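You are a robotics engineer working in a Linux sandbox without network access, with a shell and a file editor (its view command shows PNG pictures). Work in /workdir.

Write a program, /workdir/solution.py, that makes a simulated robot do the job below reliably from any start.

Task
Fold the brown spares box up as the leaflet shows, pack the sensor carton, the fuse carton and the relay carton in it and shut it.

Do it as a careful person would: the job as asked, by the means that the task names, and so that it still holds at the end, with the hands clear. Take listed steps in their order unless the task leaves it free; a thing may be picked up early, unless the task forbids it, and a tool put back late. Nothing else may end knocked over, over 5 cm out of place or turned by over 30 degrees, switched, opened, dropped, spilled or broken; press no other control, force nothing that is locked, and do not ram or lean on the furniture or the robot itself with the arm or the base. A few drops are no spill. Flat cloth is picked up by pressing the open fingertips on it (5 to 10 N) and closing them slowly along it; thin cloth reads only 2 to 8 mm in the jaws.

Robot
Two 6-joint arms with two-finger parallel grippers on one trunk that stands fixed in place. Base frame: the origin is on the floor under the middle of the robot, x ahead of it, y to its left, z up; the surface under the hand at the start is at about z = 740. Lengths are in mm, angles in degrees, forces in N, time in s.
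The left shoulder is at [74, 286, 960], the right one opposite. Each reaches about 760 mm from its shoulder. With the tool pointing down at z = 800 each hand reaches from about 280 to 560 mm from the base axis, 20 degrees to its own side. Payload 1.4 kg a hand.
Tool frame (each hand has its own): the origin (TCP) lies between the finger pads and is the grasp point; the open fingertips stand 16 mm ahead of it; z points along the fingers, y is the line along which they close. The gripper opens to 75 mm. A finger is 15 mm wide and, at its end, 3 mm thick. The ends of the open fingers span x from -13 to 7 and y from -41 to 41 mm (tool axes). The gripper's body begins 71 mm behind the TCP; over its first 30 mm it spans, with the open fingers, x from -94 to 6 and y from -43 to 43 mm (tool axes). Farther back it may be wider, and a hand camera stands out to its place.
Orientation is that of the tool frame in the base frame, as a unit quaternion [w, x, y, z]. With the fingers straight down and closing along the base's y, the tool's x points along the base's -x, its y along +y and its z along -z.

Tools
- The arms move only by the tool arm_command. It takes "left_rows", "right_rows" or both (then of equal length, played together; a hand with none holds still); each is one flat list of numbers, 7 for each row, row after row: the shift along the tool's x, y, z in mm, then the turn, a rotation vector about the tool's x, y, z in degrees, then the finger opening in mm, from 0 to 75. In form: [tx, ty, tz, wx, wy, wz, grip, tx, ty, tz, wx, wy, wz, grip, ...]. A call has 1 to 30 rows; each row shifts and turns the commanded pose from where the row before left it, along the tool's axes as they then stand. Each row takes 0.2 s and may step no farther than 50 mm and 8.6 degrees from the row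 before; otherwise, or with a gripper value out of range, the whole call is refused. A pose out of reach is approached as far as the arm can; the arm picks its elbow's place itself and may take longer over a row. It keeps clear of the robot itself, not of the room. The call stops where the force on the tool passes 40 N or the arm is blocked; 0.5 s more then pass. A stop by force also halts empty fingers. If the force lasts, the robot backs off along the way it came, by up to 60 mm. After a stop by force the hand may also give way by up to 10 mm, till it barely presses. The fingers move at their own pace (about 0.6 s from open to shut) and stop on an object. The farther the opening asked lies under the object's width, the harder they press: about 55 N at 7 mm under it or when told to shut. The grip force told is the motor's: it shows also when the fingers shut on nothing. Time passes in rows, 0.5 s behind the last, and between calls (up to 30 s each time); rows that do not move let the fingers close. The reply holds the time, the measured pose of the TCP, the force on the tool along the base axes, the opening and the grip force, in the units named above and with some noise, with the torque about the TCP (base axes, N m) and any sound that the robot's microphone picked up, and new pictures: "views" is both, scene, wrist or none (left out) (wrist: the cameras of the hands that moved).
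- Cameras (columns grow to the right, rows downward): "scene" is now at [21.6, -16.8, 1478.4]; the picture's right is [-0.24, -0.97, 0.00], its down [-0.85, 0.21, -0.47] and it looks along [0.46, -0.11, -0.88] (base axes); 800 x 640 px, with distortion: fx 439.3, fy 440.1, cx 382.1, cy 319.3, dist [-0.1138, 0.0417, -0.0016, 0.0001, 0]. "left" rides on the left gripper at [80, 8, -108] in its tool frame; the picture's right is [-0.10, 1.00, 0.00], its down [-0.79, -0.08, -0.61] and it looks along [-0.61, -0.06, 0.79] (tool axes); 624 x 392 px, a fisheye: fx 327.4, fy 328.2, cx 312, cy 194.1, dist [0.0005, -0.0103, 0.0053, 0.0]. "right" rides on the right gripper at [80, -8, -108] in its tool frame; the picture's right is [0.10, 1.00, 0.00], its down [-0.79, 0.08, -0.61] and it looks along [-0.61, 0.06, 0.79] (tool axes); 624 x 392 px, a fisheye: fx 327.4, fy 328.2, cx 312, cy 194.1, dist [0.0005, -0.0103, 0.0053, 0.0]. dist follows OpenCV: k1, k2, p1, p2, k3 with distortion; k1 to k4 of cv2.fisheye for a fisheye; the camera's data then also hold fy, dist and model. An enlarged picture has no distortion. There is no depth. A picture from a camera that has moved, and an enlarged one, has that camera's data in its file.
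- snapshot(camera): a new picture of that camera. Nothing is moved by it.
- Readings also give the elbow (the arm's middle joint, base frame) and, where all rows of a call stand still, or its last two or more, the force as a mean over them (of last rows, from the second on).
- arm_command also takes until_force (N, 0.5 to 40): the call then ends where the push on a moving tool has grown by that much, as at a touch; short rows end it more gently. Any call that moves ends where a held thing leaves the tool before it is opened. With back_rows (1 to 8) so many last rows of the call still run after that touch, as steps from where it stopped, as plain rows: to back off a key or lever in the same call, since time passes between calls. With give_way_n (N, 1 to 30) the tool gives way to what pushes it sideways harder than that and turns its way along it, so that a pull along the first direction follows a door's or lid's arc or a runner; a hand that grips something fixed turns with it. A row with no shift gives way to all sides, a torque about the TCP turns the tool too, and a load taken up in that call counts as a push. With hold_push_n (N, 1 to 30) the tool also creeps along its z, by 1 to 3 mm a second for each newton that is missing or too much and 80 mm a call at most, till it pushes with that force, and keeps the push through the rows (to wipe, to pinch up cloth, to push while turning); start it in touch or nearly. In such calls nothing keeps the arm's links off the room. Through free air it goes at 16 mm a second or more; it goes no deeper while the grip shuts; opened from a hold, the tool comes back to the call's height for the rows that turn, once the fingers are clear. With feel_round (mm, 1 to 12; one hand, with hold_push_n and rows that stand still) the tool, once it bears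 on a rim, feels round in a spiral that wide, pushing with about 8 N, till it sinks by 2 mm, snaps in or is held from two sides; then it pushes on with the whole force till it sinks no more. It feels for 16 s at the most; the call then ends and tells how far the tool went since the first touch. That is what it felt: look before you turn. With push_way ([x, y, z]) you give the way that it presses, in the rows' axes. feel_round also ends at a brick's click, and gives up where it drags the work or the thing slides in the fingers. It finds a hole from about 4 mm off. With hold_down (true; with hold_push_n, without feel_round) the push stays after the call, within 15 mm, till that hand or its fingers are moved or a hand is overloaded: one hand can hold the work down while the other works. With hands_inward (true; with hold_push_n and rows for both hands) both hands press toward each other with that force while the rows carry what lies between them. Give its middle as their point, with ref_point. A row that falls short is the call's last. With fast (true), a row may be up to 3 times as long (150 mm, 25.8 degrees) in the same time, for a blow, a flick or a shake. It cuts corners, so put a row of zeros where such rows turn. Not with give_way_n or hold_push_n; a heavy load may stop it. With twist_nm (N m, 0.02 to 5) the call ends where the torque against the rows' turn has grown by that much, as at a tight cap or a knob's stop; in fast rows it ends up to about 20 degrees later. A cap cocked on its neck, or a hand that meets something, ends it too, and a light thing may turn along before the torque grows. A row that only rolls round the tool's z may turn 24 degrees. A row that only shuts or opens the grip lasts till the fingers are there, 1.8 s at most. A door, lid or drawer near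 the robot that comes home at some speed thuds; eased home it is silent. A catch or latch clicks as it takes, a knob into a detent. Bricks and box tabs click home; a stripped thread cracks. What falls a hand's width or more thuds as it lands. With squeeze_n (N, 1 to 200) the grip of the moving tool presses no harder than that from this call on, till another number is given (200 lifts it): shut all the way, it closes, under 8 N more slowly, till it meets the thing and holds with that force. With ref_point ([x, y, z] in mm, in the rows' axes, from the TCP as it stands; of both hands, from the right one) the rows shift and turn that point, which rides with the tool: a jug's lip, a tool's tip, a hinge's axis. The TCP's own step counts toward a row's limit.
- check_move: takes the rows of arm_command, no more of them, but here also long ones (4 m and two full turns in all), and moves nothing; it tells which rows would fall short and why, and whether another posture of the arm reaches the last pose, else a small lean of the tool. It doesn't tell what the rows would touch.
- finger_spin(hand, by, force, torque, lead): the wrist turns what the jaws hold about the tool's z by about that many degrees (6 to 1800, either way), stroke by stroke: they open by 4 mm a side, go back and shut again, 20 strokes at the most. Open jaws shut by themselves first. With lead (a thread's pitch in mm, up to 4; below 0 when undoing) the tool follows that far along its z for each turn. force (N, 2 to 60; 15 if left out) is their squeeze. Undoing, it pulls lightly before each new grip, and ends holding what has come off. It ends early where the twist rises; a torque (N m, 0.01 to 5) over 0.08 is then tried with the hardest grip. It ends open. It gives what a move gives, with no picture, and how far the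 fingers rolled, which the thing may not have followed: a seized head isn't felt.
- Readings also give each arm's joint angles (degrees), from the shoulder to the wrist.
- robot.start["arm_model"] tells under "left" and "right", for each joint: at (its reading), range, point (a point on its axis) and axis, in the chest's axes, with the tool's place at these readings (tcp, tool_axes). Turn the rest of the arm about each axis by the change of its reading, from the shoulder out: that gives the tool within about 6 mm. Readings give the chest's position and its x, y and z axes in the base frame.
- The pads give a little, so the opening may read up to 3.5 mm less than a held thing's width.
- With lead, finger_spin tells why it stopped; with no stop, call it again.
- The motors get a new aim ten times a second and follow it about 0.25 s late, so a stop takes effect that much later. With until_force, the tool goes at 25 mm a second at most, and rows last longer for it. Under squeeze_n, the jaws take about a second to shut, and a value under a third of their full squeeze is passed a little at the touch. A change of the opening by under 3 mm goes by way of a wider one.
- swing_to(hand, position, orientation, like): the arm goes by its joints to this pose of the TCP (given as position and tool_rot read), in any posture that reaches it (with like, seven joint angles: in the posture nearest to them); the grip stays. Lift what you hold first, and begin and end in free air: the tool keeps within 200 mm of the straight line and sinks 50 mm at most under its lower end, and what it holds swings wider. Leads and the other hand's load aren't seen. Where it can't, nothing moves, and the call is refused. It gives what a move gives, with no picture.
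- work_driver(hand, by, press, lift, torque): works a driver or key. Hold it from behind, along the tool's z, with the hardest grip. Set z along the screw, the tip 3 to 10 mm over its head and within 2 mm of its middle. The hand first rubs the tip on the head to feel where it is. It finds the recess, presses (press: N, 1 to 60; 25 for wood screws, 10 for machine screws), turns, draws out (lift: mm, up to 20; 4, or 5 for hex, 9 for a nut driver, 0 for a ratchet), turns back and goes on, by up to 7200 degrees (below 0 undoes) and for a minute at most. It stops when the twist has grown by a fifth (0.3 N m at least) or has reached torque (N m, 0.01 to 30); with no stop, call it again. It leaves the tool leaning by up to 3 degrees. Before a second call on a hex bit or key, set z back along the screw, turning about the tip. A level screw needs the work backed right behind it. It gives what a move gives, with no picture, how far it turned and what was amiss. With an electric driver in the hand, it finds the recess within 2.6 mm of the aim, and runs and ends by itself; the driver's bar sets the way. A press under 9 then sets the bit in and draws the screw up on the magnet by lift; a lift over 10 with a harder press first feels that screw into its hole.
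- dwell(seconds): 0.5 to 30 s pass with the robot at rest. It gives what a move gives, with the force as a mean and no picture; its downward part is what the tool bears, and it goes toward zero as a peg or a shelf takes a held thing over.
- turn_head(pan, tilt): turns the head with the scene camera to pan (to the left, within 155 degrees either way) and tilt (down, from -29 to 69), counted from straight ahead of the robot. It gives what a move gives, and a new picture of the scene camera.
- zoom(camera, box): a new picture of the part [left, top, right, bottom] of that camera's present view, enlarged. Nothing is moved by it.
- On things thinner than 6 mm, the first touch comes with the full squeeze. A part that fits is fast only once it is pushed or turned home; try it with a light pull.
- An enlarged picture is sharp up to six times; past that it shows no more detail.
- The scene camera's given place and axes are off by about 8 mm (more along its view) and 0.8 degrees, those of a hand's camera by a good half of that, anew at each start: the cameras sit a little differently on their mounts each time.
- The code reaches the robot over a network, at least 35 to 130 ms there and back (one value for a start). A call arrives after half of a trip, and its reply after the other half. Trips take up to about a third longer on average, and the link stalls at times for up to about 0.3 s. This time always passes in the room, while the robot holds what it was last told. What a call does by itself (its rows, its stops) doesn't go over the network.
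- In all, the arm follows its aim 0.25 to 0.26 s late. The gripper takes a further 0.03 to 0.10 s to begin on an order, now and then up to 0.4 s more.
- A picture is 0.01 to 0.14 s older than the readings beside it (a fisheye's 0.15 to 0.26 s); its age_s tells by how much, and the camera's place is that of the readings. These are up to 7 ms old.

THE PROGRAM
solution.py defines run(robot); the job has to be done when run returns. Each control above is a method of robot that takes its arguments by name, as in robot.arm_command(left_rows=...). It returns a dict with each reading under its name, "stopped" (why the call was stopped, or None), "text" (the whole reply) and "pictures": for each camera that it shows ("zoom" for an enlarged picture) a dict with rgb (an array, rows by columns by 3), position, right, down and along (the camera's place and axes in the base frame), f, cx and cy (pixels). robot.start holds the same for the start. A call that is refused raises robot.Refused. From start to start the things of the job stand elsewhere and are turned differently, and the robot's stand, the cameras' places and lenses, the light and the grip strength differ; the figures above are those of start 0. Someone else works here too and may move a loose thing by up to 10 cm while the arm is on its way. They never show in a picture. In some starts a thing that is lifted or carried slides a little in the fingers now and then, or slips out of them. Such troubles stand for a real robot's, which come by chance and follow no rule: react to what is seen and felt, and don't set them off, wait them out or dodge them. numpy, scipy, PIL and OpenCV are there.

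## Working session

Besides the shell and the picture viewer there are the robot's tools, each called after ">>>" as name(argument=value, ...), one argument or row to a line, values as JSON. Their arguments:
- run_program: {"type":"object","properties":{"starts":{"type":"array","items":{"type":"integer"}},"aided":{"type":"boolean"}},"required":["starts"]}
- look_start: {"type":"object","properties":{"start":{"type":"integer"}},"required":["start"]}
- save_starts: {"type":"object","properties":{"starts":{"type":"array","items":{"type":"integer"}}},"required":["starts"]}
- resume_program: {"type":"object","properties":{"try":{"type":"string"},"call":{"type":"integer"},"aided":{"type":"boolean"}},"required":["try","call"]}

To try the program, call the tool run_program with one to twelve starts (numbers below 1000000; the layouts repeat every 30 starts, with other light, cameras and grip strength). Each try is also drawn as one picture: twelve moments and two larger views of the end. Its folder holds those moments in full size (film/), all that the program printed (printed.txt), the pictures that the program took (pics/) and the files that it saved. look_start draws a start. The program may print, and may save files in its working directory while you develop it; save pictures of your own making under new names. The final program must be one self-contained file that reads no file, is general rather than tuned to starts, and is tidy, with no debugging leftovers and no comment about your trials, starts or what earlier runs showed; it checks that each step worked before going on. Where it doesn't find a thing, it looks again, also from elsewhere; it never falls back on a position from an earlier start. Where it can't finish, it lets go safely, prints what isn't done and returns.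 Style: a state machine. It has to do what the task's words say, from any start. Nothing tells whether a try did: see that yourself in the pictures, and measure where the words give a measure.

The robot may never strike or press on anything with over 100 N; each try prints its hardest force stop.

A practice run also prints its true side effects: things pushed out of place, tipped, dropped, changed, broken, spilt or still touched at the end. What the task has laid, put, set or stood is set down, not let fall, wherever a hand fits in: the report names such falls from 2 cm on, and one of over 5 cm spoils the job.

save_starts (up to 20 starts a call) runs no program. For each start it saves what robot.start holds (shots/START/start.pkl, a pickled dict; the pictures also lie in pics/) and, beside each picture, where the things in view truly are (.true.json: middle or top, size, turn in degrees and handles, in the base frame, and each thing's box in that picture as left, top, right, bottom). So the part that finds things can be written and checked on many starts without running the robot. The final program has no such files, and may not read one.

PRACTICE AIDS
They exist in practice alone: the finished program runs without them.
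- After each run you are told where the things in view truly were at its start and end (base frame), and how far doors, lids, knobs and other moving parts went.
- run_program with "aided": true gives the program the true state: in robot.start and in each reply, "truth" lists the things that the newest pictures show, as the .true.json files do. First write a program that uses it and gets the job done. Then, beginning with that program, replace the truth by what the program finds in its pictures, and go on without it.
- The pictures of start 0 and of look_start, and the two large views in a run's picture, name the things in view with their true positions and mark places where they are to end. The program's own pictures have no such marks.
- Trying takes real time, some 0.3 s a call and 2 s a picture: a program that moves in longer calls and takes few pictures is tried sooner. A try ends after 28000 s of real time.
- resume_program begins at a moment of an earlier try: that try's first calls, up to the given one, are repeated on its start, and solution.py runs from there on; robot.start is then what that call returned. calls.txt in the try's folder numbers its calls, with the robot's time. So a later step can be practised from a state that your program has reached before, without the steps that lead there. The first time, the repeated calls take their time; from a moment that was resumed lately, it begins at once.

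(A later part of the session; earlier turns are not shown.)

>>> run_program(
  starts=[44,54,40,32,39,33],
  aided=true,
)

```text
start 44: the program ran to its end; ended at 121 s after 49 calls; force stops 0; side effects: none; picture: runs/071_start44/film.png
truly, at the start (base frame, mm): brown spares box middle [446.0, -124.0, 741.0], turned -121.0 degrees; sensor carton middle [210.0, 111.0, 752.0], turned 157.0 degrees; brown spares box inside top [447.0, -125.0, 743.0], turned -121.0 degrees; fuse carton middle [212.0, -181.0, 750.0], turned -153.0 degrees; relay carton middle [322.0, -339.0, 753.0], turned -50.0 degrees; brown spares box inner wall middle [330.0, -55.0, 741.0], turned to 0.0 degrees (shut 90.0, open 0.0); brown spares box wall top middle [349.0, -66.0, 741.0], turned to -0.0 degrees (shut 90.0, open 0.0); brown spares box front wall middle [368.0, -78.0, 741.0], turned to -0.0 degrees (shut 90.0, open 0.0); brown spares box left front ear middle [429.0, 26.0, 741.0], turned to 0.0 degrees (shut 90.0, open 0.0); brown spares box right front ear middle [305.0, -180.0, 741.0], turned to 0.0 degrees (shut 90.0, open 0.0); brown spares box right side middle [384.0, -228.0, 741.0], turned to 0.0 degrees (shut 90.0, open 0.0); brown spares box right back ear middle [461.0, -274.0, 741.0], turned to 0.0 degrees (shut 90.0, open 0.0); brown spares box left side middle [508.0, -21.0, 741.0], turned to 0.0 degrees (shut 90.0, open 0.0); brown spares box back wall middle [524.0, -171.0, 741.0], turned to -0.0 degrees (shut 90.0, open 0.0); brown spares box right lid wing middle [542.0, -311.0, 741.0], turned to 0.0 degrees (shut 90.0, open 0.0); brown spares box left back ear middle [585.0, -67.0, 741.0], turned to 0.0 degrees (shut 90.0, open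 0.0)
truly, at the end (base frame, mm): brown spares box middle [446.0, -124.0, 741.0], turned -121.0 degrees; sensor carton middle [210.0, 111.0, 752.0], turned 157.0 degrees; brown spares box inside top [447.0, -125.0, 743.0], turned -121.0 degrees; fuse carton middle [212.0, -181.0, 750.0], turned -153.0 degrees; relay carton middle [322.0, -339.0, 753.0], turned -50.0 degrees; brown spares box inner wall middle [330.0, -55.0, 741.0], turned to 0.0 degrees (shut 90.0, open 0.0); brown spares box wall top middle [349.0, -66.0, 741.0], turned to -0.0 degrees (shut 90.0, open 0.0); brown spares box left front ear middle [429.0, 26.0, 741.0], turned to 0.0 degrees (shut 90.0, open 0.0); brown spares box front wall middle [368.0, -78.0, 741.0], turned to -0.0 degrees (shut 90.0, open 0.0); brown spares box right front ear middle [305.0, -180.0, 741.0], turned to 0.0 degrees (shut 90.0, open 0.0); brown spares box right side middle [384.0, -228.0, 741.0], turned to 0.0 degrees (shut 90.0, open 0.0); brown spares box right back ear middle [461.0, -274.0, 741.0], turned to 0.0 degrees (shut 90.0, open 0.0); brown spares box left side middle [508.0, -21.0, 741.0], turned to 0.0 degrees (shut 90.0, open 0.0); brown spares box right lid wing middle [542.0, -311.0, 741.0], turned to 0.0 degrees (shut 90.0, open 0.0); brown spares box back wall middle [524.0, -171.0, 741.0], turned to -0.0 degrees (shut 90.0, open 0.0); brown spares box left back ear middle [585.0, -67.0, 741.0], turned to 0.0 degrees (shut 90.0, open 0.0)
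truly, parts that move: brown spares box inner wall turns from 90 (shut) to 0 (open) degrees: 0 at the start, 0 to 0 on the way, 0 at the end; brown spares box wall top turns from 90 (shut) to 0 (open) degrees: -0 at the start, -0 to -0 on the way, -0 at the end; brown spares box front wall turns from 90 (shut) to 0 (open) degrees: -0 at the start, -0 to -0 on the way, -0 at the end; brown spares box left front ear turns from 90 (shut) to 0 (open) degrees: 0 at the start, 0 to 0 on the way, 0 at the end; brown spares box right front ear turns from 90 (shut) to 0 (open) degrees: 0 at the start, 0 to 0 on the way, 0 at the end; brown spares box right side turns from 90 (shut) to 0 (open) degrees: 0 at the start, 0 to 0 on the way, 0 at the end; brown spares box right back ear turns from 90 (shut) to 0 (open) degrees: 0 at the start, 0 to 0 on the way, 0 at the end; brown spares box left side turns from 90 (shut) to 0 (open) degrees: 0 at the start, 0 to 0 on the way, 0 at the end
Trouble while making room for the work: a hand fell short of its way
Trouble while making room for the work: a hand fell short of its way
Trouble while making room for the work: a hand fell short of its way
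Trouble while making room for the work: a hand fell short of its way
Trouble while making room for the work: a hand fell short of its way
Trouble while making room for the work: a hand fell short of its way
Trouble while making room for the work: a hand fell short of its way
Not done: making room for the work; laying the blank in front of the robot; measuring the hands against the blank; creasing the sides; raising the sides; folding the ears in; creasing the front wall; raising the front wall and rolling it over the ears; locking the tabs; creasing the back wall; folding the lid's wings; folding the lid's flap; raising the back wall and the lid; packing the cartons; shutting the lid
CLEAR t120 {'clear': 7, '(trouble, <State.CLEAR: making room for the work>)': 7}

start 54: the program ran to its end; ended at 403 s after 126 calls; force stops 1, the hardest at 40 N; side effects: none; picture: runs/071_start54/film.png
truly, at the start (base frame, mm): brown spares box middle [450.0, 46.0, 741.0], turned -85.0 degrees; sensor carton middle [472.0, 306.0, 752.0], turned -164.0 degrees; brown spares box inside top [452.0, 46.0, 743.0], turned -85.0 degrees; fuse carton middle [414.0, -258.0, 750.0], turned -25.0 degrees; relay carton middle [582.0, -165.0, 753.0], turned -21.0 degrees; brown spares box left front ear middle [348.0, 158.0, 741.0], turned to 0.0 degrees (shut 90.0, open 0.0); brown spares box inner wall middle [316.0, 35.0, 741.0], turned to 0.0 degrees (shut 90.0, open 0.0); brown spares box wall top middle [337.0, 36.0, 741.0], turned to -0.0 degrees (shut 90.0, open 0.0); brown spares box front wall middle [360.0, 38.0, 741.0], turned to -0.0 degrees (shut 90.0, open 0.0); brown spares box left side middle [440.0, 167.0, 741.0], turned to 0.0 degrees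 (shut 90.0, open 0.0); brown spares box right front ear middle [369.0, -82.0, 741.0], turned to 0.0 degrees (shut 90.0, open 0.0); brown spares box right side middle [461.0, -74.0, 741.0], turned to 0.0 degrees (shut 90.0, open 0.0); brown spares box left back ear middle [529.0, 174.0, 741.0], turned to 0.0 degrees (shut 90.0, open 0.0); brown spares box back wall middle [541.0, 54.0, 741.0], turned to -0.0 degrees (shut 90.0, open 0.0); brown spares box right back ear middle [550.0, -66.0, 741.0], turned to 0.0 degrees (shut 90.0, open 0.0); brown spares box left lid wing middle [619.0, 173.0, 741.0], turned to 0.0 degrees (shut 90.0, open 0.0)
truly, at the end (base frame, mm): brown spares box middle [360.0, -22.0, 742.0], turned -88.0 degrees; sensor carton middle [353.0, 325.0, 752.0], turned -90.0 degrees; brown spares box inside top [362.0, -22.0, 743.0], turned -88.0 degrees; fuse carton middle [355.0, -349.0, 750.0], turned -87.0 degrees; relay carton middle [457.0, -350.0, 753.0], turned -88.0 degrees; brown spares box right side middle [363.0, -123.0, 761.0], turned to 90.8 degrees (shut 90.0, open 0.0); brown spares box right front ear middle [292.0, -102.0, 760.0], turned to 84.6 degrees (shut 90.0, open 0.0); brown spares box right back ear middle [432.0, -99.0, 760.0], turned to 86.8 degrees (shut 90.0, open 0.0); brown spares box left side middle [357.0, 79.0, 761.0], turned to 91.1 degrees (shut 90.0, open 0.0); brown spares box left front ear middle [287.0, 54.0, 760.0], turned to 84.1 degrees (shut 90.0, open 0.0); brown spares box left back ear middle [433.0, 61.0, 760.0], turned to 69.5 degrees (shut 90.0, open 0.0); brown spares box inner wall middle [246.0, -25.0, 778.0], turned to 19.0 degrees (shut 90.0, open 0.0); brown spares box front wall middle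 [270.0, -25.0, 748.0], turned to 18.3 degrees (shut 90.0, open 0.0); brown spares box wall top middle [251.0, -25.0, 757.0], turned to 41.9 degrees (shut 90.0, open 0.0); brown spares box right lid wing middle [542.0, -127.0, 742.0], turned to 1.2 degrees (shut 90.0, open 0.0); brown spares box back wall middle [451.0, -19.0, 742.0], turned to -0.0 degrees (shut 90.0, open 0.0)
truly, parts that move: brown spares box left front ear turns from 90 (shut) to 0 (open) degrees: 0 at the start, -74.7 to 153 on the way, 84.1 at the end; brown spares box inner wall turns from 90 (shut) to 0 (open) degrees: 0 at the start, 0 to 46.2 on the way, 19 at the end; brown spares box wall top turns from 90 (shut) to 0 (open) degrees: -0 at the start, -0 to 98.6 on the way, 41.9 at the end; brown spares box front wall turns from 90 (shut) to 0 (open) degrees: -0 at the start, -0.1 to 91 on the way, 18.3 at the end; brown spares box left side turns from 90 (shut) to 0 (open) degrees: 0 at the start, 0 to 159.3 on the way, 91.1 at the end; brown spares box right front ear turns from 90 (shut) to 0 (open) degrees: 0 at the start, -74.9 to 155.6 on the way, 84.6 at the end; brown spares box right side turns from 90 (shut) to 0 (open) degrees: 0 at the start, -0.1 to 159.4 on the way, 90.8 at the end; brown spares box left back ear turns from 90 (shut) to 0 (open) degrees: 0 at the start, -74.7 to 156.9 on the way, 69.5 at the end
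Trouble while raising the front wall and rolling it over the ears: stopped in row 3 (left hand): the force on the tool passed its limit at 40 N (the readings are from after the stop); the commanded pose is now the measured one
Trouble while raising the front wall and rolling it over the ears: a hand fell short of its way
Trouble while letting go: a hand fell short of its way
Trouble while raising the front wall and rolling it over the ears: a hand fell short of its way
Trouble while letting go: a hand fell short of its way
Not done: raising the front wall and rolling it over the ears; locking the tabs; creasing the back wall; folding the lid's wings; folding the lid's flap; raising the back wall and the lid; packing the cartons; shutting the lid
ROLL_FRONT t403 {'clear': 3, 'roll': 5, '(trouble, <State.ROLL_FRONT: raising the front wall and rolling it over the ears>)': 3}

start 40: the program ran to its end; ended at 478 s after 152 calls; force stops 1, the hardest at 40 N; side effects: none; picture: runs/071_start40/film.png
truly, at the start (base frame, mm): brown spares box middle [468.0, -1.0, 741.0], turned 99.0 degrees; sensor carton middle [363.0, 292.0, 752.0], turned -50.0 degrees; brown spares box inside top [467.0, -1.0, 743.0], turned 99.0 degrees; fuse carton middle [691.0, -123.0, 750.0], turned 164.0 degrees; relay carton middle [591.0, -241.0, 753.0], turned 159.0 degrees; brown spares box right back ear middle [360.0, 103.0, 741.0], turned to 0.0 degrees (shut 90.0, open 0.0); brown spares box right lid wing middle [274.0, 79.0, 741.0], turned to 0.0 degrees (shut 90.0, open 0.0); brown spares box right side middle [449.0, 118.0, 741.0], turned to 0.0 degrees (shut 90.0, open 0.0); brown spares box back wall middle [379.0, -16.0, 741.0], turned to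 -0.0 degrees (shut 90.0, open 0.0); brown spares box lid middle [294.0, -30.0, 741.0], turned to -0.0 degrees (shut 90.0, open 0.0); brown spares box lid flap middle [214.0, -43.0, 741.0], turned to -0.0 degrees (shut 90.0, open 0.0); brown spares box right front ear middle [539.0, 132.0, 741.0], turned to 0.0 degrees (shut 90.0, open 0.0); brown spares box left lid wing middle [310.0, -140.0, 741.0], turned to 0.0 degrees (shut 90.0, open 0.0); brown spares box front wall middle [558.0, 13.0, 741.0], turned to -0.0 degrees (shut 90.0, open 0.0); brown spares box left back ear middle [399.0, -135.0, 741.0], turned to 0.0 degrees (shut 90.0, open 0.0); brown spares box wall top middle [580.0, 17.0, 741.0], turned to 0.0 degrees (shut 90.0, open 0.0)
truly, at the end (base frame, mm): brown spares box middle [419.0, 2.0, 742.0], turned -90.0 degrees; sensor carton middle [351.0, 331.0, 752.0], turned -89.0 degrees; brown spares box inside top [421.0, 2.0, 743.0], turned -90.0 degrees; fuse carton middle [469.0, -349.0, 750.0], turned 91.0 degrees; relay carton middle [357.0, -349.0, 753.0], turned 91.0 degrees; brown spares box right side middle [419.0, -99.0, 761.0], turned to 91.9 degrees (shut 90.0, open 0.0); brown spares box right front ear middle [351.0, -75.0, 760.0], turned to 89.5 degrees (shut 90.0, open 0.0); brown spares box left side middle [419.0, 103.0, 761.0], turned to 91.9 degrees (shut 90.0, open 0.0); brown spares box right back ear middle [489.0, -77.0, 760.0], turned to 86.2 degrees (shut 90.0, open 0.0); brown spares box left back ear middle [489.0, 82.0, 760.0], turned to 84.7 degrees (shut 90.0, open 0.0); brown spares box left front ear middle [350.0, 79.0, 760.0], turned to 89.5 degrees (shut 90.0, open 0.0); brown spares box wall top middle [350.0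, 2.0, 781.0], turned to 71.1 degrees (shut 90.0, open 0.0); brown spares box inner wall middle [355.0, 2.0, 763.0], turned to 103.1 degrees (shut 90.0, open 0.0); brown spares box front wall middle [347.0, 2.0, 761.0], turned to 89.1 degrees (shut 90.0, open 0.0); brown spares box right lid wing middle [598.0, -108.0, 742.0], turned to 1.2 degrees (shut 90.0, open 0.0); brown spares box left lid wing middle [598.0, 114.0, 742.0], turned to 1.2 degrees (shut 90.0, open 0.0)
truly, parts that move: brown spares box right back ear turns from 90 (shut) to 0 (open) degrees: 0 at the start, -74.8 to 156.9 on the way, 86.2 at the end; brown spares box right lid wing turns from 90 (shut) to 0 (open) degrees: 0 at the start, 0 to 4.7 on the way, 1.2 at the end; brown spares box right side turns from 90 (shut) to 0 (open) degrees: 0 at the start, -0.1 to 159.4 on the way, 91.9 at the end; brown spares box back wall turns from 90 (shut) to 0 (open) degrees: -0 at the start, -0.5 to 10.4 on the way, -0.2 at the end; brown spares box lid turns from 90 (shut) to 0 (open) degrees: -0 at the start, -0.2 to 3.8 on the way, 0.2 at the end; brown spares box lid flap turns from 90 (shut) to 0 (open) degrees: -0 at the start, -0 to 0.6 on the way, 0.6 at the end; brown spares box right front ear turns from 90 (shut) to 0 (open) degrees: 0 at the start, -74.8 to 158.4 on the way, 89.5 at the end; brown spares box left lid wing turns from 90 (shut) to 0 (open) degrees: 0 at the start, 0 to 4 on the way, 1.2 at the end
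Trouble while making room for the work: the fuse carton is not under the hand
Trouble while making room for the work: the fuse carton is not under the hand
Trouble while raising the front wall and rolling it over the ears: stopped in row 2 (left hand): the force on the tool passed its limit at 40 N (the readings are from after the stop); the commanded pose is now the measured one
Not done: locking the tabs; creasing the back wall; folding the lid's wings; folding the lid's flap; raising the back wall and the lid; packing the cartons; shutting the lid
LOCK_FRONT t478 {'clear': 6, '(trouble, <State.CLEAR: making room for the work>)': 2, 'slide': 4, 'seat': 7}

start 32: the program ran to its end; ended at 797 s after 274 calls; force stops 0; side effects: none; picture: runs/071_start32/film.png
truly, at the start (base frame, mm): brown spares box middle [403.0, -2.0, 741.0], turned 2.0 degrees; sensor carton middle [341.0, 378.0, 752.0], turned -14.0 degrees; brown spares box inside top [403.0, 0.0, 743.0], turned 2.0 degrees; fuse carton middle [317.0, -222.0, 750.0], turned 34.0 degrees; relay carton middle [570.0, -187.0, 753.0], turned -65.0 degrees; brown spares box inner wall middle [407.0, -137.0, 741.0], turned to 0.0 degrees (shut 90.0, open 0.0); brown spares box wall top middle [407.0, -115.0, 741.0], turned to -0.0 degrees (shut 90.0, open 0.0); brown spares box front wall middle [406.0, -93.0, 741.0], turned to -0.0 degrees (shut 90.0, open 0.0); brown spares box left front ear middle [286.0, -97.0, 741.0], turned to 0.0 degrees (shut 90.0, open 0.0); brown spares box left back ear middle [280.0, 84.0, 741.0], turned to 0.0 degrees (shut 90.0, open 0.0); brown spares box left lid wing middle [287.0, 173.0, 741.0], turned to 0.0 degrees (shut 90.0, open 0.0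); brown spares box back wall middle [400.0, 89.0, 741.0], turned to -0.0 degrees (shut 90.0, open 0.0); brown spares box lid middle [398.0, 174.0, 741.0], turned to 0.0 degrees (shut 90.0, open 0.0); brown spares box left side middle [283.0, -6.0, 741.0], turned to 0.0 degrees (shut 90.0, open 0.0); brown spares box right front ear middle [526.0, -90.0, 741.0], turned to 0.0 degrees (shut 90.0, open 0.0); brown spares box lid flap middle [395.0, 255.0, 741.0], turned to 0.0 degrees (shut 90.0, open 0.0)
truly, at the end (base frame, mm): brown spares box middle [372.0, -31.0, 741.0], turned -177.0 degrees; sensor carton middle [434.0, -20.0, 755.0], turned -177.0 degrees; brown spares box inside top [372.0, -33.0, 743.0], turned -177.0 degrees; fuse carton middle [373.0, -30.0, 753.0], turned 2.0 degrees; relay carton middle [314.0, -31.0, 756.0], turned -176.0 degrees; brown spares box right lid wing middle [282.0, -103.0, 835.0], turned to 100.1 degrees (shut 90.0, open 0.0); brown spares box lid flap middle [375.0, -88.0, 913.0], turned to 17.1 degrees (shut 90.0, open 0.0); brown spares box lid middle [377.0, -111.0, 836.0], turned to 52.7 degrees (shut 90.0, open 0.0); brown spares box right back ear middle [297.0, -104.0, 760.0], turned to 87.9 degrees (shut 90.0, open 0.0); brown spares box back wall middle [377.0, -114.0, 756.0], turned to 50.6 degrees (shut 90.0, open 0.0); brown spares box left lid wing middle [470.0, -91.0, 835.0], turned to 99.6 degrees (shut 90.0, open 0.0); brown spares box right side middle [271.0, -37.0, 761.0], turned to 91.8 degrees (shut 90.0, open 0.0); brown spares box wall top middle [368.0, 38.0, 780.0], turned to 89.6 degrees (shut 90.0, open 0.0); brown spares box front wall middle [368.0, 41.0, 761.0], turned to 89.2 degrees (shut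 90.0, open 0.0); brown spares box left back ear middle [455.0, -95.0, 760.0], turned to 87.3 degrees (shut 90.0, open 0.0); brown spares box inner wall middle [368.0, 34.0, 761.0], turned to 89.3 degrees (shut 90.0, open 0.0)
truly, parts that move: brown spares box inner wall turns from 90 (shut) to 0 (open) degrees: 0 at the start, 0 to 109.4 on the way, 89.3 at the end; brown spares box wall top turns from 90 (shut) to 0 (open) degrees: -0 at the start, -0 to 98.7 on the way, 89.6 at the end; brown spares box front wall turns from 90 (shut) to 0 (open) degrees: -0 at the start, -0.1 to 91.3 on the way, 89.2 at the end; brown spares box left front ear turns from 90 (shut) to 0 (open) degrees: 0 at the start, -75.8 to 160.6 on the way, 89.5 at the end; brown spares box left back ear turns from 90 (shut) to 0 (open) degrees: 0 at the start, -75.7 to 156.7 on the way, 87.3 at the end; brown spares box left lid wing turns from 90 (shut) to 0 (open) degrees: 0 at the start, 0 to 172 on the way, 99.6 at the end; brown spares box back wall turns from 90 (shut) to 0 (open) degrees: -0 at the start, -0.6 to 90.7 on the way, 50.6 at the end; brown spares box lid turns from 90 (shut) to 0 (open) degrees: 0 at the start, -0.6 to 92.3 on the way, 52.7 at the end
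Trouble while shutting the lid: the box does not look as it should
Trouble while shutting the lid: the box does not look as it should
Trouble while shutting the lid: the box does not look as it should
Trouble while shutting the lid: the box does not look as it should
Trouble while shutting the lid: the box does not look as it should
Trouble while shutting the lid: the box does not look as it should
Trouble while shutting the lid: the box does not look as it should
Not done: shutting the lid
SHUT t796 {'clear': 2, 'slide': 2, '(wing, 1)': 2, '(wing, -1)': 2, '(trouble, <State.SHUT: shutting the lid>)': 7}

start 39: the program ran to its end; ended at 820 s after 264 calls; force stops 1, the hardest at 40 N; side effects: none; picture: runs/071_start39/film.png
truly, at the start (base frame, mm): brown spares box middle [382.0, -9.0, 741.0], turned -100.0 degrees; sensor carton middle [440.0, 360.0, 752.0], turned -113.0 degrees; brown spares box inside top [383.0, -9.0, 743.0], turned -100.0 degrees; fuse carton middle [457.0, -315.0, 750.0], turned -175.0 degrees; relay carton middle [311.0, -227.0, 753.0], turned 16.0 degrees; brown spares box right side middle [361.0, -127.0, 741.0], turned to 0.0 degrees (shut 90.0, open 0.0); brown spares box right back ear middle [449.0, -143.0, 741.0], turned to 0.0 degrees (shut 90.0, open 0.0); brown spares box right front ear middle [271.0, -111.0, 741.0], turned to 0.0 degrees (shut 90.0, open 0.0); brown spares box inner wall middle [249.0, 15.0, 741.0], turned to -0.0 degrees (shut 90.0, open 0.0); brown spares box wall top middle [270.0, 11.0, 741.0], turned to -0.0 degrees (shut 90.0, open 0.0); brown spares box front wall middle [292.0, 7.0, 741.0], turned to -0.0 degrees (shut 90.0, open 0.0); brown spares box left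 front ear middle [312.0, 126.0, 741.0], turned to 0.0 degrees (shut 90.0, open 0.0); brown spares box back wall middle [471.0, -24.0, 741.0], turned to -0.0 degrees (shut 90.0, open 0.0); brown spares box right lid wing middle [538.0, -149.0, 741.0], turned to 0.0 degrees (shut 90.0, open 0.0); brown spares box left side middle [403.0, 110.0, 741.0], turned to 0.0 degrees (shut 90.0, open 0.0); brown spares box lid middle [555.0, -39.0, 741.0], turned to 0.0 degrees (shut 90.0, open 0.0)
truly, at the end (base frame, mm): brown spares box middle [413.0, 190.0, 741.0], turned 166.0 degrees; sensor carton middle [471.0, 174.0, 755.0], turned 167.0 degrees; brown spares box inside top [412.0, 188.0, 743.0], turned 166.0 degrees; fuse carton middle [412.0, 194.0, 753.0], turned -14.0 degrees; relay carton middle [355.0, 203.0, 756.0], turned 166.0 degrees; brown spares box lid flap middle [401.0, 142.0, 910.0], turned to 35.3 degrees (shut 90.0, open 0.0); brown spares box lid middle [394.0, 115.0, 836.0], turned to 52.8 degrees (shut 90.0, open 0.0); brown spares box right lid wing middle [306.0, 151.0, 835.0], turned to 99.7 degrees (shut 90.0, open 0.0); brown spares box left lid wing middle [491.0, 105.0, 835.0], turned to 93.0 degrees (shut 90.0, open 0.0); brown spares box back wall middle [393.0, 109.0, 757.0], turned to 52.2 degrees (shut 90.0, open 0.0); brown spares box right back ear middle [319.0, 142.0, 760.0], turned to 88.0 degrees (shut 90.0, open 0.0); brown spares box right side middle [315.0, 214.0, 761.0], turned to 92.0 degrees (shut 90.0, open 0.0); brown spares box wall top middle [429.0, 257.0, 780.0], turned to 88.3 degrees (shut 90.0, open 0.0); brown spares box left back ear middle [474.0, 104.0, 761.0], turned to 88.6 degrees (shut 90.0, open 0.0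); brown spares box inner wall middle [428.0, 253.0, 761.0], turned to 90.6 degrees (shut 90.0, open 0.0); brown spares box front wall middle [430.0, 260.0, 761.0], turned to 89.2 degrees (shut 90.0, open 0.0)
truly, parts that move: brown spares box right side turns from 90 (shut) to 0 (open) degrees: 0 at the start, -0.1 to 159.2 on the way, 92 at the end; brown spares box right back ear turns from 90 (shut) to 0 (open) degrees: 0 at the start, -74.4 to 154.5 on the way, 88 at the end; brown spares box right front ear turns from 90 (shut) to 0 (open) degrees: 0 at the start, -74.4 to 154 on the way, 89.5 at the end; brown spares box inner wall turns from 90 (shut) to 0 (open) degrees: -0 at the start, -0 to 109.6 on the way, 90.6 at the end; brown spares box wall top turns from 90 (shut) to 0 (open) degrees: -0 at the start, -0 to 98.6 on the way, 88.3 at the end; brown spares box front wall turns from 90 (shut) to 0 (open) degrees: -0 at the start, -0.1 to 91 on the way, 89.2 at the end; brown spares box left front ear turns from 90 (shut) to 0 (open) degrees: 0 at the start, -33.8 to 155 on the way, 89.5 at the end; brown spares box back wall turns from 90 (shut) to 0 (open) degrees: -0 at the start, -0.5 to 90.7 on the way, 52.2 at the end
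Trouble while shutting the lid: stopped in row 19 (right hand): the force on the tool passed its limit at 40 N (the readings are from after the stop); the commanded pose is now the measured one
Not done: shutting the lid
SHUT t820 {'clear': 2, '(wing, 1)': 2, '(wing, -1)': 2, '(carry, <State.SHUT: shutting the lid>)': 6, 'shut': 2}

start 33: the program ran to its end; ended at 56 s after 28 calls; force stops 0; side effects: none; picture: runs/071_start33/film.png
truly, at the start (base frame, mm): brown spares box middle [367.0, 5.0, 741.0], turned -126.0 degrees; sensor carton middle [398.0, 265.0, 752.0], turned -33.0 degrees; brown spares box inside top [368.0, 4.0, 743.0], turned -126.0 degrees; fuse carton middle [215.0, -248.0, 750.0], turned 79.0 degrees; relay carton middle [275.0, -179.0, 753.0], turned 83.0 degrees; brown spares box right side middle [296.0, -93.0, 741.0], turned to 0.0 degrees (shut 90.0, open 0.0); brown spares box right back ear middle [370.0, -145.0, 741.0], turned to 0.0 degrees (shut 90.0, open 0.0); brown spares box right front ear middle [222.0, -39.0, 741.0], turned to 0.0 degrees (shut 90.0, open 0.0); brown spares box wall top middle [275.0, 71.0, 741.0], turned to -0.0 degrees (shut 90.0, open 0.0); brown spares box front wall middle [293.0, 58.0, 741.0], turned to -0.0 degrees (shut 90.0, open 0.0); brown spares box inner wall middle [257.0, 84.0, 741.0], turned to 0.0 degrees (shut 90.0, open 0.0); brown spares box left front ear middle [362.0, 156.0, 741.0], turned to 0.0 degrees (shut 90.0, open 0.0); brown spares box right lid wing middle [447.0, -189.0, 741.0], turned to 0.0 degrees (shut 90.0, open 0.0); brown spares box back wall middle [441.0, -48.0, 741.0], turned to -0.0 degrees (shut 90.0, open 0.0); brown spares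 box left side middle [437.0, 103.0, 741.0], turned to 0.0 degrees (shut 90.0, open 0.0); brown spares box lid middle [510.0, -98.0, 741.0], turned to 0.0 degrees (shut 90.0, open 0.0)
truly, at the end (base frame, mm): brown spares box middle [367.0, 5.0, 741.0], turned -126.0 degrees; sensor carton middle [398.0, 265.0, 752.0], turned -33.0 degrees; brown spares box inside top [368.0, 4.0, 743.0], turned -126.0 degrees; fuse carton middle [215.0, -248.0, 750.0], turned 79.0 degrees; relay carton middle [275.0, -179.0, 753.0], turned 83.0 degrees; brown spares box right side middle [296.0, -93.0, 741.0], turned to 0.0 degrees (shut 90.0, open 0.0); brown spares box right back ear middle [370.0, -145.0, 741.0], turned to 0.0 degrees (shut 90.0, open 0.0); brown spares box right front ear middle [222.0, -39.0, 741.0], turned to 0.0 degrees (shut 90.0, open 0.0); brown spares box right lid wing middle [447.0, -189.0, 741.0], turned to 0.0 degrees (shut 90.0, open 0.0); brown spares box back wall middle [441.0, -48.0, 741.0], turned to -0.0 degrees (shut 90.0, open 0.0); brown spares box left front ear middle [362.0, 156.0, 741.0], turned to 0.0 degrees (shut 90.0, open 0.0); brown spares box lid middle [510.0, -98.0, 741.0], turned to 0.0 degrees (shut 90.0, open 0.0); brown spares box front wall middle [293.0, 58.0, 741.0], turned to -0.0 degrees (shut 90.0, open 0.0); brown spares box wall top middle [275.0, 71.0, 741.0], turned to -0.0 degrees (shut 90.0, open 0.0); brown spares box inner wall middle [257.0, 84.0, 741.0], turned to 0.0 degrees (shut 90.0, open 0.0); brown spares box lid flap middle [576.0, -145.0, 741.0], turned to 0.0 degrees (shut 90.0, open 0.0)
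truly, parts that move: brown spares box right side turns from 90 (shut) to 0 (open) degrees: 0 at the start, 0 to 0 on the way, 0 at the end; brown spares box right back ear turns from 90 (shut) to 0 (open) degrees: 0 at the start, 0 to 0 on the way, 0 at the end; brown spares box right front ear turns from 90 (shut) to 0 (open) degrees: 0 at the start, 0 to 0 on the way, 0 at the end; brown spares box wall top turns from 90 (shut) to 0 (open) degrees: -0 at the start, -0 to -0 on the way, -0 at the end; brown spares box front wall turns from 90 (shut) to 0 (open) degrees: -0 at the start, -0 to -0 on the way, -0 at the end; brown spares box inner wall turns from 90 (shut) to 0 (open) degrees: 0 at the start, 0 to 0 on the way, 0 at the end; brown spares box left front ear turns from 90 (shut) to 0 (open) degrees: 0 at the start, 0 to 0 on the way, 0 at the end; brown spares box right lid wing turns from 90 (shut) to 0 (open) degrees: 0 at the start, 0 to 0 on the way, 0 at the end
Trouble while making room for the work: the fuse carton is not under the hand
Trouble while making room for the work: the fuse carton is not under the hand
Trouble while making room for the work: the fuse carton is not under the hand
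Trouble while making room for the work: the fuse carton is not under the hand
Trouble while making room for the work: the fuse carton is not under the hand
Trouble while making room for the work: the fuse carton is not under the hand
Trouble while making room for the work: the fuse carton is not under the hand
Not done: making room for the work; laying the blank in front of the robot; measuring the hands against the blank; creasing the sides; raising the sides; folding the ears in; creasing the front wall; raising the front wall and rolling it over the ears; locking the tabs; creasing the back wall; folding the lid's wings; folding the lid's flap; raising the back wall and the lid; packing the cartons; shutting the lid
CLEAR t56 {'clear': 7, '(trouble, <State.CLEAR: making room for the work>)': 7}
```

```bash
cd /workdir; cat > lg.py <<'E'
import sys,re
# lg.py run_start            -> outline ; lg.py run_start from to -> calls
r,s=sys.argv[1].split('_'); L=open(f'runs/{int(r):03d}_start{s}/log.txt').read().split('\n')
def short(l): return re.sub(r"<State\.(\w+):[^>]*>",r'\1',l).replace('arm_ ','').replace("'",'').replace('<run_path>.Trouble: ','').replace('[ ','[').replace('  ',' ').replace('. ',' ').replace('.]',']').replace(' tilt0','').replace('out of reach, approached as far as the arm can','OOR').replace('the force on the tool passed its limit at','').replace('(the readings are from after the stop); the commanded pose is now the measured one','')[:230]
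if len(sys.argv)==2:
    for l in L:
        if l.startswith('=='): print('\n'+short(l).split(' ',2)[2],end=' ')
        elif l.startswith(' look'): print('|',short(l)[6:].replace('True ',''),end=' ')
        elif l.startswith('!!'): print(short(l)[:90],end=' ')
else:
    a,b=map(int,sys.argv[2:4]); n=0
    for l in L:
        m=re.match(r'  \.(\d+)',l); n=int(m[1]) if m else n
        if a<=n<=b and not re.match(r'  \.\d+ (zoom|snap) t\d+\s*$',l): print(short(l))
E
python lg.py 71_32
```

```text
survey 0 t0 ck0 
clear 0 t4 ck2 
clear 1 t25 ck8 
slide 0 t49 ck18 | 0.97 [412 -15 18] [14 -1 0] 
slide 1 t65 ck21 | 0.97 [415  0  3] [15 -1 0] 
calibrate 0 t74 ck28 | 0.97 [415  0  3] [15 -1 0] 
crease by edge 0 t82 ck32 | 0.97 [416 -2  3] [16 -0 0] 
crease from below 0 t108 ck37 | 0.97 [417 -3  4] [16 0 -0] 
(side, 1) 0 t124 ck45 | 0.97 [416 -3  4] [16 -0 -0] RS=93/93 RFE=-40/-40 RBE=-40/-40 
(side, -1) 0 t152 ck51 | 0.97 [415 -3  4] [16 0 -0] LS=93/93 LFE=-41/-41 LBE=-41/-41 
(ears, 1) 0 t182 ck61 | 0.97 [415 -4  4] [16 0 -0] RS=82/82 RFE=84/85 RBE=87/87 
(ears, -1) 0 t221 ck69 | 0.97 [415 -2  3] [17 -0 0] LS=81/80 LFE=86/88 LBE=87/87 
crease front 0 t260 ck81 | 0.98 [411 -0  2] [16 1 -0] FW=29/28 RS=89/90 RFE=82/85 RBE=87/86 LS=81/80 LFE=86/87 LBE=87/87 
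square 0 t285 ck88 | 0.98 [411  0  2] [16 0 -0] RS=90/91 LS=92/92 
roll 0 t295 ck89 | 0.98 [348 -4  0] [16 0 0] FW=87/90 WT=0/75 IW=0/104 
seat 0 t328 ck101 | 0.98 [348 -4  0] [16 0 0] FW=88/89 
crease back 0 t339 ck104 | 0.98 [337 13 -0] [17 0 -0] BW=14/15 
(carry, FOLD_WINGS) 0 t361 ck111 | 0.97 [319 -2  0] [17 1 0] BW=14/15 
(wing, 1) 0 t372 ck114 | 0.98 [316 -4  1] [16 1 0] BW=13/14 RLW=45/45 
(wing, 1) 1 t394 ck122 | 0.98 [314 -5  2] [16 0 0] BW=13/14 RLW=46/48 
(flatten, 1) 0 t417 ck130 | 0.98 [314 -4  1] [16 1 0] BW=13/14 RLW=98/100 
(wing, -1) 0 t437 ck137 | 0.98 [310 -3  0] [16 0 0] BW=14/14 LLW=44/45 
(wing, -1) 1 t461 ck145 | 0.98 [310 -3  0] [17 0 0] BW=13/14 LLW=48/48 
(flatten, -1) 0 t483 ck153 | 0.98 [310 -4  0] [16 -0 0] BW=13/14 LLW=98/100 
(carry, FOLD_FLAP) 0 t504 ck162 | 0.98 [390 117 -90] [16 0 0] BW=13/13 
flap 0 t520 ck165 | 0.98 [391 114 -90] [16 -1 0] BW=13/13 LF=50/47 
raise lid 0 t544 ck175 | 0.98 [390 112 -90] [16 -2 -0] BW=46/45 L=5/5 
(carry, PACK) 0 t567 ck182 | 0.98 [383  4 -0] [17 -0 0] BW=44/44 
(pack, sensor) 0 t584 ck185 | 0.95 [382  6 -1] [16 0 0] 
(pack, fuse) 0 t609 ck195 | 0.94 [384  6 -1] [18 0 0] 
(pack, relay) 0 t631 ck204 | 0.92 [384  6 -1] [16 0 0] 
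(carry, SHUT) 0 t653 ck215 | 0.92 [390 -24 -87] [16 -2 -0] BW=43/43 
shut 0 t671 ck218 | False 0.57 [390 -24 -87] [18 7 -0] BW=55/51 L=45/53 | False 0.57 [390 -24 -87] [18 7 -0] BW=55/51 L=45/53 !! TROUBLE the box does not look as it should 
(trouble, SHUT) 0 t726 ck232 | False 0.57 [390 -24 -87] [18 7 -0] BW=55/51 L=45/53 | False 0.57 [390 -24 -87] [18 7 -0] BW=55/51 L=45/53 !! TROUBLE the box does not look as it should 
(trouble, SHUT) 1 t738 ck238 | False 0.57 [390 -24 -87] [18 7 -0] BW=55/51 L=45/53 | False 0.57 [390 -24 -87] [18 7 -0] BW=55/51 L=45/53 !! TROUBLE the box does not look as it should 
(trouble, SHUT) 2 t750 ck244 | False 0.57 [390 -24 -87] [18 7 -0] BW=55/51 L=45/53 | False 0.57 [390 -24 -87] [18 7 -0] BW=55/51 L=45/53 !! TROUBLE the box does not look as it should 
(trouble, SHUT) 3 t762 ck250 | False 0.57 [390 -24 -87] [18 7 -0] BW=55/51 L=45/53 | False 0.57 [390 -24 -87] [18 7 -0] BW=55/51 L=45/53 !! TROUBLE the box does not look as it should 
(trouble, SHUT) 4 t774 ck256 | False 0.57 [390 -24 -87] [18 7 -0] BW=55/51 L=45/53 | False 0.57 [390 -24 -87] [18 7 -0] BW=55/51 L=45/53 !! TROUBLE the box does not look as it should 
(trouble, SHUT) 5 t785 ck262 | False 0.57 [390 -24 -87] [18 7 -0] BW=55/51 L=45/53 | False 0.57 [390 -24 -87] [18 7 -0] BW=55/51 L=45/53 !! TROUBLE the box does not look as it should 
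(trouble, SHUT) 6 t796 ck268 
```

```bash
cd /workdir && python lg.py 71_32 214 232; echo; python lg.py 71_39 | tail -22 | cut -c1-150
```

```text
 .214 t653 r[177 -16 195] e[2 1 -2] F[-1 -1 -3] g0/44 l[-175 -23 201] e[-1 0 3] F[1 -4 0] g0/44 
 look True 0.92 [384  6 -1] [16 0 0]
== SHUT (carry, SHUT) 0 t653 ck215
 .216 t655 l[-293 -60 201] e[0 -1 1] F[-1 4 1] g0/45 
 .217 t661 r[-2 -69 18] e[-2 -1 0] F[-2 1 5] g9/41 BW=43 RBE=88 s[360, 67, 755, -1, 0] f[366, 6, 753, -2, 0] r[364, -53, 756, 0, 0] box[365  5 -1]
 .218 t667 r[-43 10 192] e[0 4 -16] F[1 1 -3] g32/0 s[435, -14, 755, -87, 0] f[374, -23, 753, -88, 0] r[316, -24, 756, -86, 0] box[374 -22 -87]
 .219 t671 r[285 -10 198] e[0 -1 0] F[0 -6 -1] g0/42 l[-125 -15 199] e[-1 1 1] F[-1 -5 -3] g0/44 
 look True 0.92 [390 -24 -87] [16 -2 -0] BW=43/43
== SHUT shut 0 t671 ck218
 .221 t678 r[-1 230 108] e[-1 1 2] F[-1 1 3] g0/43 l[5 -84 -2] e[5 -4 -2] F[1 -4 14] g0/44 BW=35 LF=61 s[435, -2, 755, -86, 0] f[374, -12, 753, -88, 0] r[316, -15, 756, -86, 0] box[374 -12 -86]
 .222 t685 r[3 16 96] e[3 -1 28] F[-4 -3 1] g0/42 LBE=90 BW=91 L=41 LF=47 RBE=90 r[315, -14, 756, -86, 0] box[373 -12 -87]
 .223 t689 r[2 11 70] e[2 -6 2] F[0 0 5] g0/43 L=57 s[435, -3, 755, -86, 0] box[374 -12 -87]
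 .224 t693 l[2 -54 78] e[2 -3 1] F[-1 0 4] g59/0 L=68 s[434, -3, 755, -86, 0] f[373, -13, 753, -88, 0] r[315, -15, 756, -86, 0] box[373 -13 -86]
 .225 t697 r[14 80 -2] e[2 0 -2] F[2 2 20] g0/43 
 .226 t701 r[15 77 -1] e[3 -3 -1] F[4 13 18] g0/42 l[6 -35 65] e[6 5 -2] F[-5 -3 2] g35/4 BW=86 L=82 LF=68 s[433, -18, 755, -86, 0] f[373, -28, 753, -87, 0] r[314, -30, 756, -85, 0] box[372 -30 -86]
 .227 t704 l[5 -36 66] e[5 6 16] F[-4 -6 8] g35/3 
 .228 t705 r[15 80 -2] e[3 0 -2] F[0 2 19] g0/42 l[3 -48 54] e[3 -2 5] F[1 2 3] g43/0 BW=89 LF=52 s[434, -18, 755, -86, 0] f[373, -28, 753, -88, 0] r[315, -30, 756, -86, 0] box[373 -30 -86]
 .229 t708 l[4 -50 47] e[4 2 2] F[0 -1 14] g40/0 BW=87 L=92 LF=1 box[373 -29 -86]
 .230 t710 r[10 118 59] e[-2 -2 -1] F[0 -1 -1] g0/43 LF=-4
 .231 t712 l[-3 -50 101] e[-3 2 -3] F[0 0 -2] g40/0 BW=83 L=71 LF=17 box[373 -29 -87]
 .232 dwel t715 

(wing, 1) 0 t374 ck114 | 0.98 [328 -6  0] [6 1 0] BW=14/14 RLW=44/46 
(wing, 1) 1 t397 ck120 | 0.98 [326 -6  1] [4 0 1] BW=13/14 RLW=46/49 
(flatten, 1) 0 t420 ck128 | 0.98 [326 -6  1] [4 0 1] BW=13/14 RLW=98/100 
(wing, -1) 0 t440 ck135 | 0.99 [324 -4 -0] [6 1 0] BW=13/14 LLW=44/46 
(wing, -1) 1 t463 ck143 | 0.99 [322 -4 -0] [4 1 0] BW=13/14 LLW=61/60 
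(flatten, -1) 0 t486 ck151 | 0.99 [322 -4 -1] [4 1 0] BW=13/14 LLW=106/98 
(carry, FOLD_FLAP) 0 t507 ck160 | 0.96 [389 102 -90] [3 0 0] BW=14/14 
flap 0 t523 ck163 | 0.96 [389 99 -90] [3 0 0] BW=14/14 LF=48/46 
raise lid 0 t548 ck173 | 0.97 [389 98 -90] [4 0 0] BW=48/45 L=1/5 
(carry, PACK) 0 t571 ck180 | 0.99 [382  2 -2] [6 2 0] BW=48/44 
(pack, sensor) 0 t588 ck183 | 0.94 [383  2 -2] [5 2 1] 
(pack, fuse) 0 t610 ck192 | 0.93 [384  2 -2] [6 2 1] 
(pack, relay) 0 t632 ck201 | 0.93 [384  2 -2] [6 2 1] 
(carry, SHUT) 0 t655 ck212 | 0.91 [389 -24 -86] [5 0 0] BW=46/43 
shut 0 t673 ck215 | 0.87 [390 -0 -86] [5 -0 0] BW=56/50 L=44/49 
shut 1 t720 ck229 | 0.87 [388 24 -86] [4 0 1] BW=55/50 L=44/50 
(carry, SHUT) 1 t761 ck242 | 0.90 [410  72 -102] [3 0 0] BW=58/52 
(carry, SHUT) 2 t776 ck247 | 0.89 [398  57 -100] [4 -1 1] BW=58/52 
(carry, SHUT) 3 t791 ck252 | 0.89 [397 84 -97] [3 0 1] BW=58/52 
(carry, SHUT) 4 t806 ck257 !! TROUBLE stopped in row 19 (right hand):  40 N  
(trouble, SHUT) 0 t816 ck257 | 0.89 [414 190 -102] [2 -0 2] BW=58/52 
(carry, SHUT) 5 t820 ck262 
```

```bash
cd /workdir && python lg.py 71_39 216 247 | sed -E 's/ ?[sfr]\[[0-9]+, [^]]*\]//g'; ls runs | grep -E "06[3-6]"; grep -n "def guide" -A48 e7_066.py | cut -c1-260
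```

```text
 .216 t673 r[280 -1 197] e[1 2 -3] F[0 -5 -2] g0/45 l[-128 -21 199] e[-2 -2 -1] F[-2 -5 -2] g0/41 
 look True 0.91 [389 -24 -86] [5 0 0] BW=46/43
== SHUT shut 0 t673 ck215
 .218 t679 r[-1 233 110] e[-1 4 4] F[0 2 4] g0/45 l[3 -83 -2] e[3 -3 -2] F[-1 -3 14] g0/41 BW=36 LF=59 box[384 -16 -86]
 .219 t686 r[4 17 96] e[4 0 28] F[-5 -3 0] g0/45 RBE=90 BW=91 L=42 LF=46
 .220 t690 r[2 14 69] e[2 -3 0] F[0 1 5] g0/45 L=59
 .221 t694 l[3 -54 76] e[3 -2 -1] F[-1 0 3] g59/0 L=69 box[384 -17 -86]
 .222 t698 r[14 83 -2] e[2 3 -2] F[3 3 20] g0/46 
 .223 t703 r[14 80 -1] e[2 0 -1] F[1 13 21] g0/45 l[8 -29 66] e[8 12 0] F[-5 -1 1] g35/3 BW=86 L=86 box[383 -34 -85]
 .224 t705 l[3 -6 65] e[3 36 15] F[-5 3 0] g34/0 WT=88 LBE=89 LF=36
 .225 t708 r[14 83 -2] e[2 3 -2] F[1 3 21] g0/45 l[-1 -31 58] e[-1 16 9] F[-3 4 3] g42/0 BW=91 LF=26 box[386 -14 -85]
 .226 t710 l[0 -37 45] e[0 16 1] F[-2 1 13] g40/1 box[386 -4 -86]
 .227 t712 r[8 121 57] e[-4 1 -3] F[2 0 -3] g0/45 LF=24
 .228 t714 l[-1 -48 103] e[-1 4 -2] F[1 0 -2] g40/0 BW=82 L=70 LF=36 box[385  4 -86]
 .229 dwel t718
 .230 t720 r[31 148 108] e[0 0 -2] F[-6 -1 -1] g0/45 l[12 -160 108] e[3 -4 -2] F[-5 1 0] g0/45 RBE=87 BW=50 L=49 LF=38 box[385  0 -86]
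 look True 0.87 [390 -0 -86] [5 -0 0] BW=56/50 L=44/49
== SHUT shut 1 t720 ck229
 .232 t727 r[-1 109 141] e[-1 0 -1] F[0 1 2] g0/45 l[4 -83 -2] e[4 -3 -2] F[-1 -2 14] g0/45 
 .233 t733 r[0 13 71] e[0 -4 3] F[-1 0 5] g0/45 BW=83 L=71 LBE=92 LLW=94
 .234 t737 l[4 -54 75] e[4 -2 -2] F[-1 -1 3] g59/0 RBE=89 L=78 LBE=89
 .235 t741 r[13 82 -1] e[1 2 -1] F[2 3 21] g0/45 
 .236 t745 r[14 79 -1] e[2 -1 -1] F[2 13 20] g0/45 l[7 -29 66] e[7 11 0] F[-5 -1 2] g36/3 BW=86 L=86 LF=45 box[385 -9 -86]
 .237 t747 l[2 -6 65] e[2 37 15] F[-4 3 0] g36/0 LF=36
 .238 t750 r[13 82 -2] e[1 2 -2] F[3 4 22] g0/45 l[-1 -29 58] e[-1 18 9] F[-3 4 3] g42/0 BW=91 LF=30 box[386  6 -87]
 .239 t752 l[0 -39 45] e[0 13 0] F[2 -2 14] g40/0 LF=24 box[386 20 -87]
 .240 t754 r[10 119 57] e[-2 -1 -3] F[0 0 -2] g0/45 LF=20
 .241 t756 l[0 -51 102] e[0 1 -2] F[0 -1 -2] g40/0 BW=82 L=70 LF=35 box[384 27 -87]
 .242 dwel t760
 .243 t761 r[32 150 108] e[0 1 -2] F[-4 -1 -1] g0/45 l[10 -160 108] e[2 -7 -2] F[-5 2 0] g0/45 RBE=87 BW=50 L=50 LF=38 box[384 24 -87]
 look True 0.87 [388 24 -86] [4 0 1] BW=55/50 L=44/50
== SHUT (carry, SHUT) 1 t761 ck242
 .245 t765 l[40 -280 198] e[-1 -1 -2] F[0 1 -3] g0/46 
 .246 t769 r[-6 -80 47] e[-6 -12 29] F[-2 -1 11] g3/3 RBE=90 BW=91 L=86 LF=24 box[399 114 -105]
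 .247 t773 r[-8 -25 205] e[-5 -2 -3] F[1 2 -2] g32/0 RBE=87 BW=52 L=52 LF=36 box[407  72 -103]
063_start9
064_start9
065_start9
066_start9
155:def guide(b):
156-    b.frame(); sideways(b); K=ori(90,18,180); Q=np.array([80,-12,0.])
157-    def G(a,lf,F=(0,0),up=0,wide=0,r=21):
158-        c,n=cs(lf); i=lidpt(a,100,2); o=lidpt(a,133+r*c+1.5*n,1.5*c-r*n); d=i-o; g=np.linalg.norm(d)+wide
159-        return at(i+[0,0,up],ori(90,np.degrees(np.arctan2(d[2],d[0])),0),g,(0,-g/2,0),[F[0],0,F[1]])
160-    go(b,1,None,[([-82,0,2],None,0),([-125,0,40],None,0),([-115,0,115],ori(90,15,0),0),G(160,50,up=40,wide=12),G(160,50,up=15,wide=12),G(160,50,(0,-1),up=7,wide=12),G(160,50,(0,-3),wide=12)],tag='over',views='both')
161-    go(b,1,[([45,0,85],None,0),([105,-12,70],K,0),(Q+[18,0,20],K,0),(Q+[12,0,6],K,0),(Q+[6,0,5],K,0),(Q+[0,0,4],K,0),(Q,K,0),(Q,K,0,[0,0,-20])],[STILL],tag='back',views='both')
162-    go(b,1,[STILL]*3+[(Q,K,0,[-14*u,0,-20]) for u in span(0,1,.07)],[G(160,50,(0,-3),wide=w) for w in (8,4,0)]+[G(160+3*u,50+55*u,(16*u,-3-2*u)) for u in span(0,1,.07)],tag='push',views='both')
163-    go(b,1,[STILL],[G(a,105,(16,-5)) for a in span(163,172,1)],tag='in',views='both')
164-    go(b,1,[(Q,K,0,[-14*u,0,-20]) for u in span(1,0,.2)],[G(172,105,(16*u,-5),wide=8*(1-u)) for u in span(1,0,.2)],tag='free',views='both')
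165-    def Dn(a,F,up=0): return at(lidpt(a,104,2)+[0,0,up],ori(90,-8,0),40,(0,-20,0),[0,0,-F])
166-    go(b,1,[STILL],[Dn(174,6),Dn(177,10),Dn(180,14),Dn(180,20),STILL,STILL],tag='down',views='both'); print(b.last.get('heard'))
167-    go(b,1,[(Q,K,0),(Q+[8,0,4],K,0),(Q+[40,0,60],K,0)],[STILL],tag='off',views='both')
168-    go(b,1,None,[Dn(180,0),Dn(180,0,10),Dn(180,0,30),Dn(180,0,60),([-110,0,120],ori(90,20,0),0)],tag=None); look(b); b.r.dwell(seconds=20); look(b)
169-def again(b): ears(b,1,((1,85,156),),30); ears(b,-1,((1,85,156),),30)
170-def ears_r(b): ears(b,1)
171-def ears_l(b): ears(b,-1)
172-def run(robot): ROBOT[0]=robot; stages(robot,[drag,crease1,crease2,side_r,side_l,ears_r,ears_l,crease_f,square,roll,seat,again,crease_b,wing_r,wing_l,turn,flap,lift,shove,shut,guide])
```

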